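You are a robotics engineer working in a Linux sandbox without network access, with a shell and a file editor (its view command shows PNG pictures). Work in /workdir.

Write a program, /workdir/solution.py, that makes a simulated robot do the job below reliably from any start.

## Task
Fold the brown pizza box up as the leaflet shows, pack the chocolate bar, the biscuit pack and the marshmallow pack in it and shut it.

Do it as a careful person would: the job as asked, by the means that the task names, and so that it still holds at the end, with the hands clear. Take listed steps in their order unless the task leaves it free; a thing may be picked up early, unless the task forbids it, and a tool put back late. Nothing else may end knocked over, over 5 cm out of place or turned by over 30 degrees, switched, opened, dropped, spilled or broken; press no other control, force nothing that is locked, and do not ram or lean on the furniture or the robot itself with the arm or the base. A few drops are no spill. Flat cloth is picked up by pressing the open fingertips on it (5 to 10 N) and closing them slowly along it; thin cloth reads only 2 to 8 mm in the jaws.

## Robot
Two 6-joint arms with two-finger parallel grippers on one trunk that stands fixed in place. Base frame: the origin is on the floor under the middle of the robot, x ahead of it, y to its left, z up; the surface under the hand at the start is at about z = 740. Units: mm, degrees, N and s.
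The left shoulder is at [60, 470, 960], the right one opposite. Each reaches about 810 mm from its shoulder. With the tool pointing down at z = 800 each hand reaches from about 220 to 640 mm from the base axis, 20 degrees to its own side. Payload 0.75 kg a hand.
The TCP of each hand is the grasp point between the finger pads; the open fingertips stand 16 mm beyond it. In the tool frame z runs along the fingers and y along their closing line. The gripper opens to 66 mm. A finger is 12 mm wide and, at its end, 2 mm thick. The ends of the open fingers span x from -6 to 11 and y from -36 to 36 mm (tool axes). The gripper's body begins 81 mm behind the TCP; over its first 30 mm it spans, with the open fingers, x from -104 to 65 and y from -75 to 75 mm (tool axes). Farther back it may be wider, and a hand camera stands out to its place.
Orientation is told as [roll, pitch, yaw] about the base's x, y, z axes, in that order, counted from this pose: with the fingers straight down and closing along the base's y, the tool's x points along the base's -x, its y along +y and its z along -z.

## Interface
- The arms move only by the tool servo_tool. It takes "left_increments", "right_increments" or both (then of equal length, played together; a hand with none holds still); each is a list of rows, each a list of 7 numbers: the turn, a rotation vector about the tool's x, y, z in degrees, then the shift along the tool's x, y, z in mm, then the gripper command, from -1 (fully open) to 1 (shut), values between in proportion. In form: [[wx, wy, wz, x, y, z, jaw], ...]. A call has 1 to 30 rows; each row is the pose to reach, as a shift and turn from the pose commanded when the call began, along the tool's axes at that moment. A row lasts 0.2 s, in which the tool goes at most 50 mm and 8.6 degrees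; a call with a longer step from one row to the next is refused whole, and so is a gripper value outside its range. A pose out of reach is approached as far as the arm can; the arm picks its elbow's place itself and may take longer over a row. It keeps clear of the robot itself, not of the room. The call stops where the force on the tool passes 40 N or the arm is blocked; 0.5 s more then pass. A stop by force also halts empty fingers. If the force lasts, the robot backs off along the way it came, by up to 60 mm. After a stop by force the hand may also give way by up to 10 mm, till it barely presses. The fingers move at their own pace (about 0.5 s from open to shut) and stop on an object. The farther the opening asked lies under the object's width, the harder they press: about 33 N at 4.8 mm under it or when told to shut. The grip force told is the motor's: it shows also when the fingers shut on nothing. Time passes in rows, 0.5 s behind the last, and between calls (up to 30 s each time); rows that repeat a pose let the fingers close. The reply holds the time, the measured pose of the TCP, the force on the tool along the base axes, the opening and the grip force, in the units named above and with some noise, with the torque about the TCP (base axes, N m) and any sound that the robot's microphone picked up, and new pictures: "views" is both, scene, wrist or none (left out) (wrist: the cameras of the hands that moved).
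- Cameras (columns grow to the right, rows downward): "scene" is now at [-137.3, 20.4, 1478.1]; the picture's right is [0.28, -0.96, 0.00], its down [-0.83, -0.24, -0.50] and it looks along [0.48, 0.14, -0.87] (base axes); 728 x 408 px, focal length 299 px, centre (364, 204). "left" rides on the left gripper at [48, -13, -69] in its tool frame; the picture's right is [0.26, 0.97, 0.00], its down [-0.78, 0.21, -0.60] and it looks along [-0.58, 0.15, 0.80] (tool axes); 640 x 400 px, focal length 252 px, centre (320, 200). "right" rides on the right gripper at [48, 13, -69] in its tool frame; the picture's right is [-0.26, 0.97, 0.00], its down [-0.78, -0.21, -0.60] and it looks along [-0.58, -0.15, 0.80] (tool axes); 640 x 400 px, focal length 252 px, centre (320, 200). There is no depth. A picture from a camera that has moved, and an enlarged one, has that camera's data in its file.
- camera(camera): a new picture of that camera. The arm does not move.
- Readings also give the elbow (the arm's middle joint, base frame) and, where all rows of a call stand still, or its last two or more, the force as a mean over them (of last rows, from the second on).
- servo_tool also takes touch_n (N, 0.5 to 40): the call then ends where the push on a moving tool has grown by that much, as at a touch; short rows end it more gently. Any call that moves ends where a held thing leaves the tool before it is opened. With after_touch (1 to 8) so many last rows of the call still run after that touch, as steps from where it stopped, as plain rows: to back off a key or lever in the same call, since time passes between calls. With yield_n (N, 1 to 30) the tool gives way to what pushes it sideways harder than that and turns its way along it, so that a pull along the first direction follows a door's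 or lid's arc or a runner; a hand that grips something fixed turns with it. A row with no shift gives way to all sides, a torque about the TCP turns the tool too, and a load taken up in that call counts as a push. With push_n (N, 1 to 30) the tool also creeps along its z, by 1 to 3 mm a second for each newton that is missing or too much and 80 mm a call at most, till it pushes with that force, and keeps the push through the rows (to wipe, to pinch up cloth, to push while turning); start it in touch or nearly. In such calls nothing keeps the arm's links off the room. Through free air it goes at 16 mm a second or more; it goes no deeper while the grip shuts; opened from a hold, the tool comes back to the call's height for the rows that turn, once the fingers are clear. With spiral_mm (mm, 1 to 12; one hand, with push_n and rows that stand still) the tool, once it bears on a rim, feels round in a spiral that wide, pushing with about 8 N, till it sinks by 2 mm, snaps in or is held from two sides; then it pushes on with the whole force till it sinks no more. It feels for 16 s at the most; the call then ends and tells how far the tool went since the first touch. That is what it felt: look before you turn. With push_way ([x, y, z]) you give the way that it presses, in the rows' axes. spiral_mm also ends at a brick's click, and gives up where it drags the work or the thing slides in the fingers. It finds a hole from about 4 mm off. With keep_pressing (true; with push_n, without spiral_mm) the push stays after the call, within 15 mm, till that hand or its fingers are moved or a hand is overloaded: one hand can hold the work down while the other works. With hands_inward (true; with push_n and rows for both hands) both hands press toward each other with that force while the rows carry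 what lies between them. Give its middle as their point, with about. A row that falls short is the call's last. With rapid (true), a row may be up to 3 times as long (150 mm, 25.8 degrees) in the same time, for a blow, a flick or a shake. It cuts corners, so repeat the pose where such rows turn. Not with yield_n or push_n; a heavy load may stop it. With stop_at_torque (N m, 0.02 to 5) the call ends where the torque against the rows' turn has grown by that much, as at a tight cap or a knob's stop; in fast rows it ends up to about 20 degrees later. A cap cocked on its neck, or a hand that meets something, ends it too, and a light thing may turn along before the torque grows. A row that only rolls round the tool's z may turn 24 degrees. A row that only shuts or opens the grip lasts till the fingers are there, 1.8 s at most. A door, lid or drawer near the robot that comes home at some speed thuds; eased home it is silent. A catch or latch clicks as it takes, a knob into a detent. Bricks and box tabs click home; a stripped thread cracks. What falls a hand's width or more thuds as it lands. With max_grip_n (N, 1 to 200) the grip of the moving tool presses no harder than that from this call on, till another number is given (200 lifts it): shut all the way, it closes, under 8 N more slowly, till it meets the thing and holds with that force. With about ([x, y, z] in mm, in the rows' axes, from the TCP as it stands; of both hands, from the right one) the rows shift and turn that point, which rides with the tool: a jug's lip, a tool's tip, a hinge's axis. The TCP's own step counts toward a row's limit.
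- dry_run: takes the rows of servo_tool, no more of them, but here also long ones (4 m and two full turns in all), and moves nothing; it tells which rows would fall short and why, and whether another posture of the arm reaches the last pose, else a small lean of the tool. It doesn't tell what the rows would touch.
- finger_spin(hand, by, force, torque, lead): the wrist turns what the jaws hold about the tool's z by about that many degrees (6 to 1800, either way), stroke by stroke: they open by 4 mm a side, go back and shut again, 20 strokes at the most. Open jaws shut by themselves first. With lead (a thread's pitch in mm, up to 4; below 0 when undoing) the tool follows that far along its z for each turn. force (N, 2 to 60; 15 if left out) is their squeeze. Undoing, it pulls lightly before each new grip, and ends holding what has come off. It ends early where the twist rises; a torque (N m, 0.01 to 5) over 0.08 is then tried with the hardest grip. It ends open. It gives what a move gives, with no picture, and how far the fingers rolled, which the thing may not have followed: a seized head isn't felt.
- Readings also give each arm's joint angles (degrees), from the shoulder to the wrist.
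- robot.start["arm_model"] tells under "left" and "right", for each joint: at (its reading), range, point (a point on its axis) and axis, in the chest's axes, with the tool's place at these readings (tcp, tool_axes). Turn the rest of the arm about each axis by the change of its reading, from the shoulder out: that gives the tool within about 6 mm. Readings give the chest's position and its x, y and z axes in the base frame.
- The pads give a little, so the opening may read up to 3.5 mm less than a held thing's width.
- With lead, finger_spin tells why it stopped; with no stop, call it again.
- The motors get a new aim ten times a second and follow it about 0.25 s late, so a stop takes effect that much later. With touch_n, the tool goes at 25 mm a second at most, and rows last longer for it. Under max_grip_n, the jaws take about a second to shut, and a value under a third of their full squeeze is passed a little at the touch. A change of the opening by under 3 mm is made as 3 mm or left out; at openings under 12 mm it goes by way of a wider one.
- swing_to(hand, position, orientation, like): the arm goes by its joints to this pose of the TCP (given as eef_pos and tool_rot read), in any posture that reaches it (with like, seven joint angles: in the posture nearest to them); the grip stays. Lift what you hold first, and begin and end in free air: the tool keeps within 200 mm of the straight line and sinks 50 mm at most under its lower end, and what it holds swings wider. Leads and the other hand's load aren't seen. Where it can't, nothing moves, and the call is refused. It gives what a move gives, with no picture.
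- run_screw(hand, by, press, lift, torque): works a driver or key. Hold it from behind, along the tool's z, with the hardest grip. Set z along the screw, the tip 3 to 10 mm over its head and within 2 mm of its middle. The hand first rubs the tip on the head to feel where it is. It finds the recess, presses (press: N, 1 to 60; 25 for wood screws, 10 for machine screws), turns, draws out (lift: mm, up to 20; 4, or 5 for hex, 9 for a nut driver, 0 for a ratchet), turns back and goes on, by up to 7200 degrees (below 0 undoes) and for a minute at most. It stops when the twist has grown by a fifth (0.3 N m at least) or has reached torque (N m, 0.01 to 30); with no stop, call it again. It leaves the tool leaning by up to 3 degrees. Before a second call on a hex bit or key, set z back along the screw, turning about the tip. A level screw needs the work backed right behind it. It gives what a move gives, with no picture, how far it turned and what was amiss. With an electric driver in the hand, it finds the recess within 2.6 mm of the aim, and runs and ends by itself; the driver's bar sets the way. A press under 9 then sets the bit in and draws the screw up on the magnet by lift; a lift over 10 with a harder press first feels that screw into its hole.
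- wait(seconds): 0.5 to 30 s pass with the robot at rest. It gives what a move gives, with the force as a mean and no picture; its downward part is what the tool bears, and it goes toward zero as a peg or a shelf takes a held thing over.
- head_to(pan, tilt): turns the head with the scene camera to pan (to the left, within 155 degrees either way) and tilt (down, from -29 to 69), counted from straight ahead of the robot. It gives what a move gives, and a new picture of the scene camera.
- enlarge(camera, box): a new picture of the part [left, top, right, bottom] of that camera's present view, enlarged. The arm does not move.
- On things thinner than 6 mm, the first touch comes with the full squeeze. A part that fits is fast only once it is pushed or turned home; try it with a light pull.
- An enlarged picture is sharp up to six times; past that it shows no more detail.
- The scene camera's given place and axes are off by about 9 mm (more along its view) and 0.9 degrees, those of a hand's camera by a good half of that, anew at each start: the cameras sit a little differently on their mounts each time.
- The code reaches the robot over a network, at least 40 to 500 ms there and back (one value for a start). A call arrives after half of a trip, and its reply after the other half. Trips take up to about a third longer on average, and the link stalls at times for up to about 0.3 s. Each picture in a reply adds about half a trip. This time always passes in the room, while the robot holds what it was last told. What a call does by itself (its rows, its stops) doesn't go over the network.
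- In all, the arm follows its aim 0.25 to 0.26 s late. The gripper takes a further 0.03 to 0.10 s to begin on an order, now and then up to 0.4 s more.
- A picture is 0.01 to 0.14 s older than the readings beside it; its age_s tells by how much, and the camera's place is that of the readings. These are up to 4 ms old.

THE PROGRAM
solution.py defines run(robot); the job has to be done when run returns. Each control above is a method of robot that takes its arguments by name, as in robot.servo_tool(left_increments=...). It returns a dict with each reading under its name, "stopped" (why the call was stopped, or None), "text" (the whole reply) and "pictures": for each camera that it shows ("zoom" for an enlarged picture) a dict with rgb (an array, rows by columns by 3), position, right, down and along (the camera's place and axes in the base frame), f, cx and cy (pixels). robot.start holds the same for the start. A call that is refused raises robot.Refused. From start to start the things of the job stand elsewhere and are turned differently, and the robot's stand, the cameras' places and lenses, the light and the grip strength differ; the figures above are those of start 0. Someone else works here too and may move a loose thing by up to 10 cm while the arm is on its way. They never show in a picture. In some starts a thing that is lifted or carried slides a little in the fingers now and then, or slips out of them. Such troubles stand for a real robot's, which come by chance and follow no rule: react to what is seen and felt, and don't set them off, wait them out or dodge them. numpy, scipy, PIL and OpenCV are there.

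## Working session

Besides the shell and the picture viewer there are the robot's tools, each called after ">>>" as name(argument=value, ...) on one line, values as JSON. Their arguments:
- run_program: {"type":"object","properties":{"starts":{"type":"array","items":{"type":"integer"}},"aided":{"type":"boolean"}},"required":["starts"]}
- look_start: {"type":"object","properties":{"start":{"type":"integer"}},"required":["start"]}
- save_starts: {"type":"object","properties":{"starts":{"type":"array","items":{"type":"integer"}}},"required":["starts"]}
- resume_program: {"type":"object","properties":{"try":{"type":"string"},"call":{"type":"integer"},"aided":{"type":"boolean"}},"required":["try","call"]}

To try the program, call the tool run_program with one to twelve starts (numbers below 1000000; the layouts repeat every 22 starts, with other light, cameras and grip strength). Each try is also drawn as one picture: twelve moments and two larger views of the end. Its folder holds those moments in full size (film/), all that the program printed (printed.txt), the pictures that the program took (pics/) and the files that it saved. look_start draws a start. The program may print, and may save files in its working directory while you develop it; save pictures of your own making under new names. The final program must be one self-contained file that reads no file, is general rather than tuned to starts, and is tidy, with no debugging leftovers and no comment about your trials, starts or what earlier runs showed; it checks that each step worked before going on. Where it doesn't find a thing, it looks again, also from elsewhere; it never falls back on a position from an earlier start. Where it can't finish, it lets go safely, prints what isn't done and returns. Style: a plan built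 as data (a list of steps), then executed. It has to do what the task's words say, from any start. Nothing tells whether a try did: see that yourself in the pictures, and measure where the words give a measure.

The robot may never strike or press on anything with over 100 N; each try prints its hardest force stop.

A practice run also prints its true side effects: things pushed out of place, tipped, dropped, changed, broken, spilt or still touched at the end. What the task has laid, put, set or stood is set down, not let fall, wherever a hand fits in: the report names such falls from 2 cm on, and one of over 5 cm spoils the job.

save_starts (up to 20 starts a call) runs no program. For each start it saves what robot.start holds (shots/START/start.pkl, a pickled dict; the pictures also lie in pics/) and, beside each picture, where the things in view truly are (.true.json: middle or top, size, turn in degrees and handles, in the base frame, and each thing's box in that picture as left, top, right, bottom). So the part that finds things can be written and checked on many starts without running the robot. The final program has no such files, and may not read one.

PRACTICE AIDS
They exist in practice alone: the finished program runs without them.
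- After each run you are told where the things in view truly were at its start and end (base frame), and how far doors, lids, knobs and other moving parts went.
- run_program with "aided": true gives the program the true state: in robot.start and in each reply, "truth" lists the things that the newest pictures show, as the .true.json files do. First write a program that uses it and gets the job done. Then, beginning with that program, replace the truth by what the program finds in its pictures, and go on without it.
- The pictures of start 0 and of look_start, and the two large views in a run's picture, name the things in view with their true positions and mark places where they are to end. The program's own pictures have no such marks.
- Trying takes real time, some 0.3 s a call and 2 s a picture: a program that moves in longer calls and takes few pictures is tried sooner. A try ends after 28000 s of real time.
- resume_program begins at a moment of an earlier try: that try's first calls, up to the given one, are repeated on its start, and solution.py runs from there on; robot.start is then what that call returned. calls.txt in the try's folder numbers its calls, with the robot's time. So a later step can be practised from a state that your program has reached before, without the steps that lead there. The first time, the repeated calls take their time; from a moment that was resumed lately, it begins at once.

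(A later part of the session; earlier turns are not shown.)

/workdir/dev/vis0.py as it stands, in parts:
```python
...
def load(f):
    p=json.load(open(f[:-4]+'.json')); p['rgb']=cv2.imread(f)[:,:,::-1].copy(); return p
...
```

View /workdir/tmp/a.png

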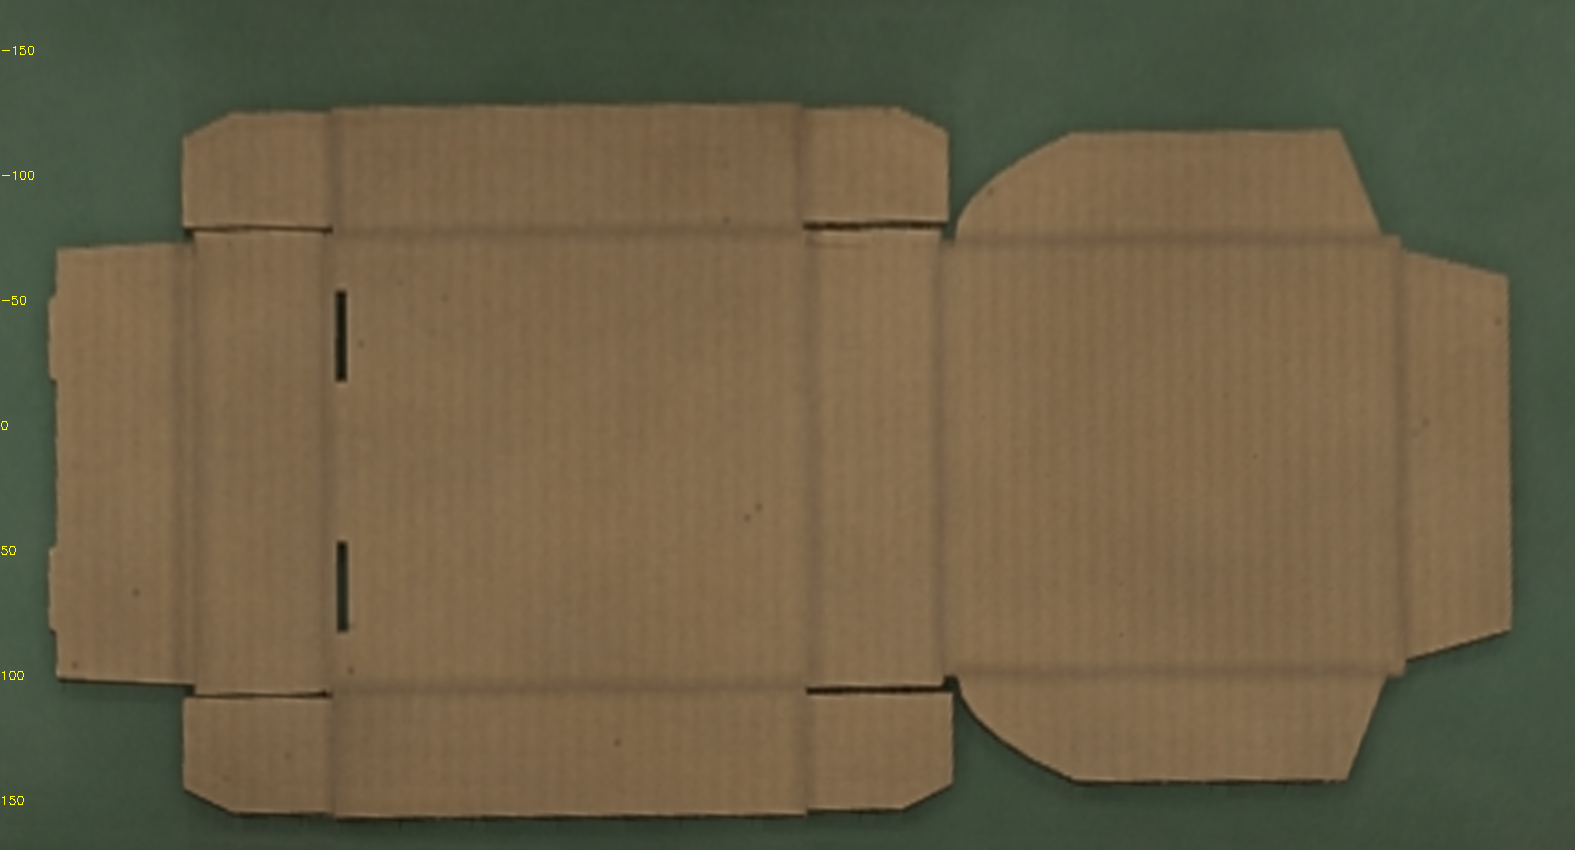

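```bash
cd /workdir; ls dev; cat dev/lib1.py; cat mk.sh
```

```text
body.py
e1.py
e10.py
e11.py
e12.py
e13.py
e14.py
e15.py
e2.py
e3.py
e4.py
e5.py
e6.py
e7.py
e8.py
e9.py
fake.py
ident.py
kin.py
lib0.py
lib1.py
mont.py
t.py
vis0.py
import numpy as np, pickle, json
from scipy.spatial.transform import Rotation as Rot, Slerp
np.set_printoptions(precision=1, suppress=True, linewidth=200)
R0 = np.diag([-1., 1., -1.])
LOG = open('log.txt', 'w')
def log(*a):
    print(*a, file=LOG); LOG.flush()
def rpy2R(rpy): return Rot.from_euler('xyz', rpy, degrees=True).as_matrix() @ R0
def R2rpy(R): return Rot.from_matrix(R @ R0).as_euler('xyz', degrees=True)
def unit(v):
    v = np.asarray(v, float); return v / np.linalg.norm(v)
def frame(z, y):
    z = unit(z); y = np.asarray(y, float); y = unit(y - z * (y @ z))
    return np.c_[np.cross(y, z), y, z]
def rot(axis, deg): return Rot.from_rotvec(unit(axis) * np.radians(deg)).as_matrix()


STIFF = np.array([3.2, 7., 4.6, 1.1, 1.9, .6])
PLAY = np.array([.13, .71, .37, .12, .16, .15])
def joints(h, p, R):
    """joint angles (deg) and Jacobian (mm, rad) of the elbow-up posture"""
    S = np.array([60, 470 if h == 'left' else -470, 960.]); Wr = p - 199.8 * R[:, 2]; W = Wr - S
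    D = min(np.linalg.norm(W), 603); az = np.arctan2(W[1], W[0]); el = np.arctan2(W[2], np.hypot(W[0], W[1]))
    a, c = 305.9, 300.
    up = el + np.arccos((a * a + D * D - c * c) / (2 * a * D)); bend = np.pi - np.arccos((a * a + c * c - D * D) / (2 * a * c))
    out = np.array([np.cos(az), np.sin(az), 0]); Z = np.array([0, 0, 1.]); side = np.cross(Z, out)
    E = S + a * (out * np.cos(up) + Z * np.sin(up)); F = np.c_[out * np.cos(up - bend) + Z * np.sin(up - bend), side, Z * np.cos(up - bend) - out * np.sin(up - bend)]
    e = Rot.from_matrix(F.T @ R @ np.array([[0, 0, -1], [0, 1, 0], [1, 0, 0.]])).as_euler('XYX')
    A = np.array([Z, side, side, F[:, 0], F[:, 1] * np.cos(e[0]) + F[:, 2] * np.sin(e[0]), R[:, 2]])
    P = np.array([S, S, E, Wr, Wr, Wr])
    return np.degrees([az, -up, bend, *e]), np.vstack([np.cross(A, p - P).T, A.T])
class Bot:
    def __init__(s, robot):
        s.r = robot; s.last = robot.start; s.n = 0; s.things = {}; H = ('left', 'right')
        s.cmd = {h: s.meas(h) for h in H}
        s.goal = {h: s.meas(h) + (1 - 2 * s.last[h + '_grip_width'] / 66, np.zeros(3)) for h in H}
        s.dir = {h: np.zeros(6) for h in H}; s.q = {h: joints(h, *s.meas(h))[0] for h in H}
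        s.take(robot.start)
    def meas(s, h): return np.array(s.last[h + '_eef_pos'], float), rpy2R(s.last[h + '_tool_rot'])
    def force(s, h): return np.array(s.last[h + '_contact_force'], float)
    def take(s, r):
        if 'left_eef_pos' in r: s.last = r
        t = r.get('truth')
        if t:
            for x in (t['things'] if isinstance(t, dict) else t): s.things[x['name'].replace('brown pizza box ', '')] = x
        return r
    def call(s, name, **k):
        r = getattr(s.r, name)(**k); s.n += 1
        return s.take(r)
    def swing(s, h, p, R, **k):
        r = s.call('swing_to', hand=h, position=[float(v) for v in p], orientation=[float(v) for v in R2rpy(R)], **k)
        p = np.array(p, float); s.cmd[h] = (p, R); s.goal[h] = (p, R, s.goal[h][2], np.zeros(3)); s.q[h] = joints(h, p, R)[0]; s.dir[h] *= 0; return r
    def path(s, h, pts, v=30., w=7.):
        out = []; last = s.goal[h]
        for q in pts:
            q = (tuple(q) + (None,) * 4)[:4]
            p, R, j, F = [a if b is None else b for a, b in zip(last, q)]; p = np.array(p, float); F = np.array(F, float)
            p0, Ra, j0, F0 = last
            rv = Rot.from_matrix(R @ Ra.T).as_rotvec()
            n = max(1, int(np.ceil(max(np.linalg.norm(p - p0) / v, np.degrees(np.linalg.norm(rv)) / w, np.linalg.norm(F - F0) / 8) - 1e-6)))
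            for i in range(1, n + 1):
                out.append((p0 + (p - p0) * i / n, Rot.from_rotvec(rv * i / n).as_matrix() @ Ra, j, F0 + (F - F0) * i / n))
            last = (p, R, j, F)
        return out
    def lead(s, h, p, R, F):
        q, J = joints(h, p, R); dq = (q - s.q[h] + 180) % 360 - 180; s.q[h] = q
        s.dir[h] = np.clip(s.dir[h] + dq / .1, -1, 1)
        d = PLAY * s.dir[h] + J[:3].T @ F / 1000 / STIFF
        d[1] -= .23 + .0031 * (np.hypot(p[0] - 60, p[1] - (470 if h == 'left' else -470)) - 450); d[4] -= .12
        d = J @ np.radians(d)
        return p + d[:3], Rot.from_rotvec(d[3:]).as_matrix() @ R
    def play(s, paths, views=None, **k):
        n = max(len(p) for p in paths.values())
        paths = {h: p + [p[-1]] * (n - len(p)) for h, p in paths.items()}
        for h in s.goal:
            if h not in paths and s.goal[h][3].any(): paths[h] = [s.goal[h]] * n
        for a in range(0, n, 30):
            kw = dict(k); C = {}
            if views and a + 30 >= n: kw['views'] = views
            for h, P in paths.items():
                p0, Ra = s.cmd[h]; C[h] = [s.lead(h, p, R, F) + (j,) for p, R, j, F in P[a:a + 30]]
                kw[h + '_increments'] = [[float(x) for x in np.r_[np.degrees(Rot.from_matrix(Ra.T @ R).as_rotvec()), Ra.T @ (p - p0), j]] for p, R, j in C[h]]
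            r = s.call('servo_tool', **kw)
            for h, P in paths.items():
                s.cmd[h] = C[h][-1][:2]; s.goal[h] = P[a:a + 30][-1]
                if r['stopped']:
                    s.cmd[h] = s.meas(h); s.goal[h] = s.meas(h) + (s.goal[h][2], np.zeros(3)); s.q[h] = joints(h, *s.meas(h))[0]
            if r['stopped']:
                log('   STOP', s.n, r['stopped'][:110]); break
        return r
    def move(s, h, *pts, v=25., w=6., **k): return s.play({h: s.path(h, pts, v, w)}, **k)
    def move2(s, L, R, v=25., w=6., **k): return s.play({'left': s.path('left', L, v, w), 'right': s.path('right', R, v, w)}, **k)
    def trim(s, *hs, gain=.8):
        for h in hs:
            p, R = s.meas(h); pg, Rg = s.goal[h][:2]; pc, Rc = s.cmd[h]
            s.cmd[h] = (pc + gain * (p - pg), Rot.from_rotvec(gain * Rot.from_matrix(R @ Rg.T).as_rotvec()).as_matrix() @ Rc)
    def show(s, tag, *hs):
        for h in hs:
            p, R = s.meas(h); pc, Rc = s.goal[h][:2]
            log(s.n, tag, h[0], 'p', p, 'dp', p - pc, 'dR', np.degrees(Rot.from_matrix(R @ Rc.T).as_rotvec()), 'F', s.force(h), 'w', s.last[h + '_grip_width'])
    def boxframe(s):
        b = s.things['brown pizza box']
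        return np.array([b['centre'][0], b['centre'][1], 740.]), rot([0, 0, 1], b['yaw'])
    def angles(s, tag=''):
        b = s.things['brown pizza box']
        log(s.n, tag, b['centre'], b['yaw'], b['tilt'], {''.join(w[0] for w in k.split()) if k != 'lid' else k: round(x['now'],1) for k, x in s.things.items() if 'now' in x and abs(x['now']) > 0.5})
def jaw(w): return 1 - w / 33
def project(p, P):
    d = np.asarray(P, float) - p['position']; z = d @ np.array(p['along'])
    return np.stack([p['cx'] + p['f'] * (d @ np.array(p['right'])) / z, p['cy'] + p['f'] * (d @ np.array(p['down'])) / z], -1)
def zoom_at(b, cam, pic, P, half):
    u, v = project(pic, P); H, W = pic['rgb'].shape[:2]; hv = half * H / W
    u = np.clip(u, half, W - half); v = np.clip(v, hv, H - hv)
    return b.call('enlarge', camera=cam, box=[int(u - half), int(v - hv), int(u + half), int(v + hv)])
def ik(h, p, R):
    """wrist distance from shoulder and joint angles (elbow up, q6>0)"""
    sg = 1 if h == 'left' else -1
    W = np.array(p, float) - 199.8 * R[:, 2] - [60, sg * 470, 960]
    D = np.linalg.norm(W); az = np.arctan2(W[1], W[0]); el = np.arctan2(W[2], np.hypot(W[0], W[1]))
    a, b_ = 305.9, 300.
    A = np.arccos(np.clip((a * a + D * D - b_ * b_) / (2 * a * D), -1, 1)); C = np.arccos(np.clip((a * a + b_ * b_ - D * D) / (2 * a * b_), -1, 1))
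    up = el + A; fore = up - (np.pi - C)
    q2 = np.arctan2(300, 59.5) - up; q4 = -fore - q2 + np.pi / 2
    F = rot([0, 0, 1], np.degrees(az)) @ rot([0, 1, 0], -np.degrees(fore))
    Q = F.T @ R @ np.array([[0, 0, -1], [0, 1, 0], [1, 0, 0.]])
    e = Rot.from_matrix(Q).as_euler('XYX', degrees=True)
    return D, np.array([-sg * np.degrees(az), np.degrees(q2), 0, np.degrees(q4), sg * -e[0], e[1], sg * -e[2]])
def aim(h, p, tilt, roll=0., az=None):
    """tool leaning `tilt` from straight down, pointing away from its shoulder (or toward azimuth az)"""
    if az is None: az = np.degrees(np.arctan2(p[1] - (470 if h == 'left' else -470), p[0] - 60))
    return rot([0, 0, 1], az) @ rot([0, 1, 0], -tilt) @ R0 @ rot([0, 0, 1], roll)
def run(robot):
    import traceback
    try: main(Bot(robot))
    except Exception:
        log(traceback.format_exc()); print('EXC', traceback.format_exc()[-300:])
#!/bin/bash
cd /workdir; cat "$@" > solution.py; python3 -m py_compile solution.py
```

```bash
cd /workdir; cat dev/e14.py; cat dev/e15.py; cat dev/fake.py; cat dev/mont.py; cat dev/vis0.py; cat dev/body.py; ls start0/pics; cat shots/4/pics/000_scene.true.json | head -c 3000
```

```text
def main(b):
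    h='right'; up=np.array([0,0,1.])
    b.call('head_to',pan=0,tilt=55)
    for g,u in ((10,7),(15,7),(200,2),(200,3)):
        c,B=b.boxframe(); D=B@[-1,0,0]
        W=lambda *P: c+B@np.array(P,float)
        def Rt(t):
            t=np.radians(t); return frame(D*np.sin(t)-up*np.cos(t),D*np.cos(t)+up*np.sin(t))   # +y finger is the inner one
        def tcp(P,R,y=0): return W(*P)-R@[2.5,y,16]
        def st(tag):
            p,R=b.meas(h); w=b.last[h+'_grip_width']
            log(tag,'out',B.T@(p+R@[2.5,-w/2,16]-c),'in',B.T@(p+R@[2.5,w/2,16]-c),'F',B.T@b.force(h),'T',np.round(100*B.T@b.last[h+'_wrist_torque']),'w',w,'g',b.last[h+'_grasp_force'],'rs',b.things['right side']['now'])
            return w
        R=Rt(2.5)
        b.move(h,(tcp((82,60,60),R,33),R,-1,[0,0,0])); b.trim(h)
        b.move(h,(tcp((82,60,12),R,33),R,-1),v=10); b.trim(h)
        b.move(h,(tcp((82,60,4),R,33),),(None,None,None,[0,0,-18]),v=3); st('press')
        b.move(h,(tcp((82,60,4),R,30),R,jaw(57)),(None,),(None,),(None,),max_grip_n=8); w=st('feel')
        b.move(h,(tcp((82,60,4),R,33),R,-1),(None,),(None,)); st('reopen')
        b.move(h,(tcp((82,60,4),R,w/2),R,jaw(w-u)),(None,),(None,),(None,),max_grip_n=g); st(('close',g,u))
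        b.call('wait',seconds=1); st('wait')
        for t in (-2,-6,-9,-12,-15,-18,-24,-30,-37):
            R=Rt(t); w=b.last[h+'_grip_width']
            b.move(h,(tcp((82,60,4),R,w/2),R),(None,),w=1,views='wrist')
            if st(t)<w-8 or b.things['right side']['now']<2: break
        w=b.last[h+'_grip_width']
        b.move(h,(tcp((82,60,4),R,33),R,-1),(None,),(None,),views='wrist'); st('open')
        if b.things['right side']['now']>10: break
        b.move(h,(tcp((82,60,30),R,33),R,-1,[0,0,0]),views='both')
    else: return
    R=Rt(0)
    b.move(h,(tcp((82,60,4),R,33),R),w=3,views='wrist'); st('back')
    for w,t in ((56,0),(50,-3),(44,-9),(38,-15),(30,-18),(22,-18),(14,-18),(8,-18)):
        R=Rt(t)
        b.move(h,(tcp((82,60,4),R,w/2),R,jaw(w)),(None,),(None,),w=2,max_grip_n=200,views='wrist'); st((w,t))
    b.move(h,(tcp((82,60,4),R,25),R,jaw(50)),(None,),(None,),views='both'); st('open')
    b.call('wait',seconds=20); b.call('camera',camera='scene'); b.angles()
def main(b):
    rng=np.random.default_rng(2); data=[]
    c,B=b.boxframe()
    park={'left':(np.array([330,400,1000.]),R0),'right':(np.array([330,-400,1000.]),R0)}
    b.move2([park['left']],[park['right']])
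    r=b.call('head_to',pan=0,tilt=55); pic=r['pictures']['scene']
    z=zoom_at(b,'scene',pic,c+B@[0,80,0],125)['pictures']['zoom']
    data.append(dict(h='scene',pic=z,truth=dict(b.things)))
    for h,sg in (('right',-1),('left',1)):
        for k in range(16):
            while True:
                p=c+B@[rng.uniform(-100,90),-sg*rng.uniform(-20,130),rng.uniform(50,110)]
                R=aim(h,p,rng.uniform(0,45),rng.uniform(-120,120),az=-sg*rng.uniform(0,180))
                D,q=ik(h,p,R); w=p-200*R[:,2]
                if D<590 and 20<q[5]<115 and q[1]<68 and abs(q[6])<150 and abs(q[4])<120 and 280<w[0]<580 and 300<p[0]<560: break
            up=np.array([0,0,50.])
            b.move(h,(b.goal[h][0]+up*(k>0),),(p+up,R),(p,R,[-1,-1,.2,1][k%4]),(None,),views='wrist')
            data.append(dict(h=h,pic=b.last['pictures'][h],p=b.meas(h)[0],R=b.meas(h)[1],q=b.last[h+'_joint angles'],w=b.last[h+'_grip_width'],dir=b.dir[h].copy()))
        b.move(h,(b.goal[h][0]+up,),park[h])
    pickle.dump(dict(data=data,model=b.r.start['arm_model']),open('cal.pkl','wb'))
"""kinematics-only stand-in: python3 dev/fake.py START  (checks reach and python errors of solution.py)"""
import sys,os,pickle,json,copy,numpy as np
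os.chdir('/workdir/tmp')
L={}; exec(open('/workdir/dev/lib0.py').read(),L)
from scipy.spatial.transform import Rotation as Rot
sys.path.insert(0,'/workdir/dev'); import body
class Fake:
    class Refused(Exception): pass
    def __init__(s,n):
        s.start=pickle.load(open(f'/workdir/shots/{n}/start.pkl','rb')); d={}
        for k in (0,3,7,13): pass
        for c in ['scene','left','right']:
            for x in json.load(open(f'/workdir/shots/{n}/pics/000_{c}.true.json'))['things']: d[x['name']]=x
        s.start['truth']=list(d.values()); s.st=dict(s.start); s.n=0; s.t=0; s.w={'left':66,'right':66}
        s.P={h:(np.array(s.st[h+'_eef_pos']),L['rpy2R'](s.st[h+'_tool_rot'])) for h in ('left','right')}
    def chk(s,h,p,R):
        D,q=L['ik'](h,p,R); bad=[]
        if D>598: bad.append('far')
        if q[5]<8 or q[5]>124: bad.append('q6')
        if q[1]>69: bad.append('q2')
        if abs(q[4])>170 or abs(q[6])>172: bad.append('roll')
        o='left' if h=='right' else 'right'
        A=body.cloud(h,p,R,s.w[h]); d=body.clearance(A,body.cloud(o,*s.P[o],s.w[o]))
        if d<20: bad.append(f'hands {d:.0f}')
        if A[0][:,2].min()<755: bad.append(f'table {A[0][:,2].min():.0f}')
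        Q=np.vstack(A)
        if ((Q[:,0]<180)&(Q[:,2]<900)).any(): bad.append('plate')
        s.P[h]=(p,R); s.st[h+'_eef_pos']=list(p); s.st[h+'_tool_rot']=list(L['R2rpy'](R))
        return f'call {s.n} {h} {bad} p{p} D{D:.0f} q{q.round()}' if bad else None
    def out(s):
        r=dict(s.st); r['pictures']=dict(s.start['pictures']); r['pictures']['zoom']=r['pictures']['scene']; return r
    def swing_to(s,hand,position,orientation,like=None):
        s.n+=1; m=s.chk(hand,np.array(position),L['rpy2R'](orientation))
        if m: print(m)
        return s.out()
    def servo_tool(s,**k):
        s.n+=1
        for h in ('left','right'):
            rows=k.get(h+'_increments'); p,R=s.P[h]; ms=[]
            for r in rows or []:
                s.w[h]=33*(1-r[6]); ms.append(s.chk(h,p+R@r[3:6],R@Rot.from_rotvec(np.radians(r[:3])).as_matrix()))
            ms=[m for m in ms if m]
            if ms: print(len(ms),'rows:',ms[-1])
        return s.out()
    def __getattr__(s,name):
        def f(**k): s.n+=1; return s.out()
        return f
G={'__name__':'x'}; exec(compile(open('/workdir/solution.py').read(),'solution.py','exec'),G)
for n in sys.argv[1:]:
    f=Fake(int(n)); G['run'](f); print('start',n,'calls',f.n)
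import sys,glob
from PIL import Image, ImageDraw
def mont(files,cols=2,scale=1.0,out='/workdir/tmp/a.png'):
    ims=[Image.open(f).convert('RGB') for f in files]
    W=int(max(i.width for i in ims)*scale);H=int(max(i.height for i in ims)*scale)
    im=Image.new('RGB',(W*cols,H*((len(ims)+cols-1)//cols)))
    for k,(i,f) in enumerate(zip(ims,files)):
        i=i.point(lambda v:min(255,int(255*(v/255)**0.7)))
        i=i.resize((int(i.width*scale),int(i.height*scale)),Image.LANCZOS)
        ImageDraw.Draw(i).text((3,3),f.split('/')[-1][:-4],fill=(255,255,0))
        im.paste(i,((k%cols)*W,(k//cols)*H))
    im.save(out)
if __name__=='__main__':
    run=sys.argv[1]
    d=sorted(glob.glob('/workdir/runs/*'))[int(run)] if run[0]=='-' else glob.glob(f'/workdir/runs/{int(run):03d}*')[0]
    fs=[]
    for p in sys.argv[4:]: fs+=sorted(glob.glob(f'{d}/pics/{p}.png'))
    fs=[f for f in fs if '/000_' not in f]
    mont(fs,int(sys.argv[2]),float(sys.argv[3]))
import numpy as np, cv2, json, glob
from scipy.spatial.transform import Rotation as Rot
np.set_printoptions(precision=1, suppress=True, linewidth=200)
def load(f):
    p=json.load(open(f[:-4]+'.json')); p['rgb']=cv2.imread(f)[:,:,::-1].copy(); return p
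def project(p, P):
    d = np.asarray(P, float) - p['position']; z = d @ np.array(p['along'])
    return np.stack([p['cx'] + p['f'] * (d @ np.array(p['right'])) / z, p['cy'] + p['f'] * (d @ np.array(p['down'])) / z], -1)
def rect(p,c,yaw,s=2,Yr=(-230,400),Xr=(-170,170),z=743):
    Y,X=np.meshgrid(np.arange(Yr[0],Yr[1],1/s),np.arange(Xr[0],Xr[1],1/s)); a=np.radians(yaw)
    P=np.stack([c[0]+X*np.cos(a)-Y*np.sin(a),c[1]+X*np.sin(a)+Y*np.cos(a),X*0+z],-1)
    uv=project(p,P).astype(np.float32)-0.5
    return cv2.remap(p['rgb'],uv[...,0],uv[...,1],cv2.INTER_CUBIC)
import numpy as np
from scipy.spatial import cKDTree
def _box(lo,hi,s=12):
    g=[np.linspace(a,b,max(2,int((b-a)/s)+1)) for a,b in zip(lo,hi)]
    P=np.stack(np.meshgrid(*g),-1).reshape(-1,3)
    return P[((P==lo)|(P==hi)).any(1)]
def body(h,w):
    sg=-1 if h=='left' else 1
    P=[_box([-32,-75,-115],[28,75,-81]),_box([-30,-28,-225],[32,28,-115]),_box([-108,-24,-150],[-60,24,-98]),_box([-62,-12,-150],[-30,12,-125]),_box([30,sg*13-10,-90],[66,sg*13+10,-62])]
    F=[]
    for s in (-1,1):
        for d in np.arange(0,98,6.):
            t=min(2+d*.36,25); x0=-4-min(d*.33,22); x1=8+min(d*.42,27)
            for x in np.linspace(x0,x1,2+int(d/20)):
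                for y in (0,t): F.append([x,s*(w/2+y),16-d])
    return np.vstack(P),np.array(F)
def cloud(h,p,R,w):
    a,f=body(h,w); return a@R.T+p, f@R.T+p
def clearance(A,Bc):
    return cKDTree(np.vstack(A)).query(np.vstack(Bc))[0].min()
000_left.json
000_left.png
000_right.json
000_right.png
000_scene.json
000_scene.png
{"time_s": 0.0, "things": [{"name": "brown pizza box", "centre": [418.0, -15.0, 741.0], "size": [183.0, 193.0, 3.0], "yaw": -178.0, "tilt": 0, "foot_top_z": [740.0, 743.0], "box": [418, 248, 485, 312]}, {"name": "chocolate bar", "centre": [315.0, 324.0, 748.0], "size": [125.0, 40.0, 17.0], "yaw": -45.0, "tilt": 0, "foot_top_z": [740.0, 757.0], "box": [331, 248, 368, 269]}, {"name": "brown pizza box inside", "top": [418.0, -17.0, 743.0], "size": [156.0, 156.0], "yaw": -178.0}, {"name": "biscuit pack", "centre": [441.0, 355.0, 751.0], "size": [125.0, 42.0, 22.0], "yaw": 83.0, "tilt": 0, "foot_top_z": [740.0, 762.0], "box": [343, 219, 375, 243]}, {"name": "marshmallow pack", "centre": [556.0, 320.0, 751.0], "size": [125.0, 44.0, 22.0], "yaw": 75.0, "tilt": 0, "foot_top_z": [740.0, 762.0], "box": [365, 203, 395, 227]}, {"name": "brown pizza box right side", "centre": [301.0, -20.0, 741.0], "moves": "turns", "axis": [-0.04, 1.0, 0.0], "pivot": [326.0, -19.0, 741.0], "now": 0.0, "shut_open": [90.0, 0.0], "box": [414, 288, 480, 328]}, {"name": "brown pizza box right front ear", "centre": [295.0, 102.0, 741.0], "handles": [[299.0, 125.0, 741.0]], "moves": "turns", "axis": [1.0, 0.04, 0.0], "pivot": [296.0, 73.0, 741.0], "now": -0.0, "shut_open": [90.0, 0.0], "box": [397, 282, 418, 301]}, {"name": "brown pizza box right back ear", "centre": [306.0, -142.0, 741.0], "handles": [[311.0, -164.0, 741.0]], "moves": "turns", "axis": [-1.0, -0.04, 0.0], "pivot": [304.0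, -113.0, 741.0], "now": 0.0, "shut_open": [90.0, 0.0], "box": [478, 313, 500, 333]}, {"name": "brown pizza box front wall", "centre": [412.0, 107.0, 741.0], "moves": "turns", "axis": [1.0, 0.04, 0.0], "pivot": [413.0, 81.0, 741.0], "now": -0.0, "shut_open": [90.0, 0.0], "box": [402, 241, 431, 287]}, {"name": "brown pizza box wall top", "centre": [411.0, 136.0, 741.0], "moves": "turns", "axis": [1.0, 0.04, 0.0], "pivot": [411.0, 132.0, 741.0], "now": -0.0, "shut_open": [90.0, 0.0], "box": [401, 241, 418, 280]}, {"name": "brown pizza box back wall", "centre": [423.0, -137.0, 741.0], "moves": "turns", "axis": [-1.0, -0.04, 0.0], "pivot": [422.0, -112.0, 741.0], "now": -0.0, "shut_open": [90.0, 0.0], "box": [481, 268, 503, 319]}, {"name": "brown pizza box inner wall", "centre": [410.0, 164.0, 741.0], "handles": [[409.0, 181.0, 741.0]], "moves": "turns", "axis": [1.0, 0.04, 0.0], "pivot": [411.0, 139.0, 741.0], "now": 0.0, "shut_open": [90.0, 0.0], "box": [387, 237, 416, 280]}, {"name": "brown pizza box left side", "centre": [535.0, -10.0, 741.0], "moves": "turns", "axis": [0.04, -1.0, 0.0], "pivot": [509.0, -11.0, 741.0], "now": 0.0, "shut_open": [90.0, 0.0]}, {"name": "brown pizza box right lid wing", "centre": [321.0, -262.0, 741.0], "handles": [[307.0, -275.0, 741.0]], "moves": "turns", "axis": [-0.04, 1.0, 0.0], "pivot": [341.0, -258.0, 741.0], "now": 0.0, "shut_open": [90.0, 0.0], "box": [501, 319, 569, 359]}, {"name": "brown pizza box left front ear", "centre": [529.0, 112.0, 741.0], "handles": [
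```

View /workdir/start0/pics/000_scene.png

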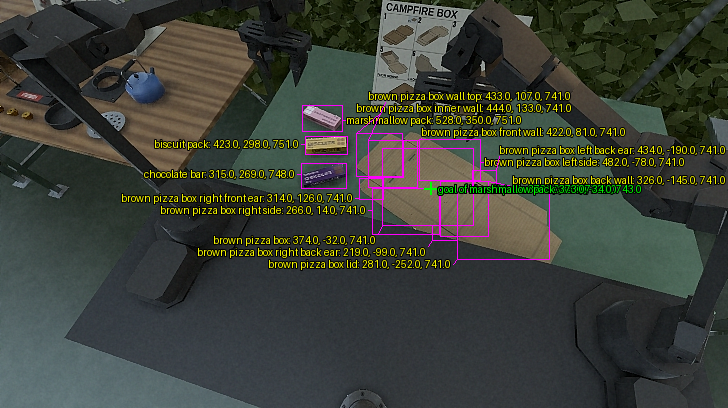

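```bash
cd /workdir; python3 - <<'E'
import json
d=json.load(open('shots/4/pics/000_scene.true.json'))
for x in d['things']:
    print({k:v for k,v in x.items() if k!='box'})
print([k for k in d])
E
ls runs; ls tmp
```

```text
{'name': 'brown pizza box', 'centre': [418.0, -15.0, 741.0], 'size': [183.0, 193.0, 3.0], 'yaw': -178.0, 'tilt': 0, 'foot_top_z': [740.0, 743.0]}
{'name': 'chocolate bar', 'centre': [315.0, 324.0, 748.0], 'size': [125.0, 40.0, 17.0], 'yaw': -45.0, 'tilt': 0, 'foot_top_z': [740.0, 757.0]}
{'name': 'brown pizza box inside', 'top': [418.0, -17.0, 743.0], 'size': [156.0, 156.0], 'yaw': -178.0}
{'name': 'biscuit pack', 'centre': [441.0, 355.0, 751.0], 'size': [125.0, 42.0, 22.0], 'yaw': 83.0, 'tilt': 0, 'foot_top_z': [740.0, 762.0]}
{'name': 'marshmallow pack', 'centre': [556.0, 320.0, 751.0], 'size': [125.0, 44.0, 22.0], 'yaw': 75.0, 'tilt': 0, 'foot_top_z': [740.0, 762.0]}
{'name': 'brown pizza box right side', 'centre': [301.0, -20.0, 741.0], 'moves': 'turns', 'axis': [-0.04, 1.0, 0.0], 'pivot': [326.0, -19.0, 741.0], 'now': 0.0, 'shut_open': [90.0, 0.0]}
{'name': 'brown pizza box right front ear', 'centre': [295.0, 102.0, 741.0], 'handles': [[299.0, 125.0, 741.0]], 'moves': 'turns', 'axis': [1.0, 0.04, 0.0], 'pivot': [296.0, 73.0, 741.0], 'now': -0.0, 'shut_open': [90.0, 0.0]}
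{'name': 'brown pizza box right back ear', 'centre': [306.0, -142.0, 741.0], 'handles': [[311.0, -164.0, 741.0]], 'moves': 'turns', 'axis': [-1.0, -0.04, 0.0], 'pivot': [304.0, -113.0, 741.0], 'now': 0.0, 'shut_open': [90.0, 0.0]}
{'name': 'brown pizza box front wall', 'centre': [412.0, 107.0, 741.0], 'moves': 'turns', 'axis': [1.0, 0.04, 0.0], 'pivot': [413.0, 81.0, 741.0], 'now': -0.0, 'shut_open': [90.0, 0.0]}
{'name': 'brown pizza box wall top', 'centre': [411.0, 136.0, 741.0], 'moves': 'turns', 'axis': [1.0, 0.04, 0.0], 'pivot': [411.0, 132.0, 741.0], 'now': -0.0, 'shut_open': [90.0, 0.0]}
{'name': 'brown pizza box back wall', 'centre': [423.0, -137.0, 741.0], 'moves': 'turns', 'axis': [-1.0, -0.04, 0.0], 'pivot': [422.0, -112.0, 741.0], 'now': -0.0, 'shut_open': [90.0, 0.0]}
{'name': 'brown pizza box inner wall', 'centre': [410.0, 164.0, 741.0], 'handles': [[409.0, 181.0, 741.0]], 'moves': 'turns', 'axis': [1.0, 0.04, 0.0], 'pivot': [411.0, 139.0, 741.0], 'now': 0.0, 'shut_open': [90.0, 0.0]}
{'name': 'brown pizza box left side', 'centre': [535.0, -10.0, 741.0], 'moves': 'turns', 'axis': [0.04, -1.0, 0.0], 'pivot': [509.0, -11.0, 741.0], 'now': 0.0, 'shut_open': [90.0, 0.0]}
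{'name': 'brown pizza box right lid wing', 'centre': [321.0, -262.0, 741.0], 'handles': [[307.0, -275.0, 741.0]], 'moves': 'turns', 'axis': [-0.04, 1.0, 0.0], 'pivot': [341.0, -258.0, 741.0], 'now': 0.0, 'shut_open': [90.0, 0.0]}
{'name': 'brown pizza box left front ear', 'centre': [529.0, 112.0, 741.0], 'handles': [[518.0, 134.0, 741.0]], 'moves': 'turns', 'axis': [1.0, 0.04, 0.0], 'pivot': [531.0, 83.0, 741.0], 'now': -0.0, 'shut_open': [90.0, 0.0]}
{'name': 'brown pizza box left back ear', 'centre': [540.0, -132.0, 741.0], 'handles': [[530.0, -154.0, 741.0]], 'moves': 'turns', 'axis': [-1.0, -0.04, 0.0], 'pivot': [539.0, -103.0, 741.0], 'now': 0.0, 'shut_open': [90.0, 0.0]}
['time_s', 'things']
003_start0
004_start3
005_start1
006_start1
007_start3
008_start3
009_start3
010_start3
011_start3
012_start3
013_start3
014_start3
015_start3
016_start3
017_start3
018_start3
019_start3
019_start8
020_start3
021_start3
022_start3
023_start3
024_start3
025_start3
026_start16
026_start4
a.png
cal.pkl
id.pkl
log.txt
m0.png
m1.png
```

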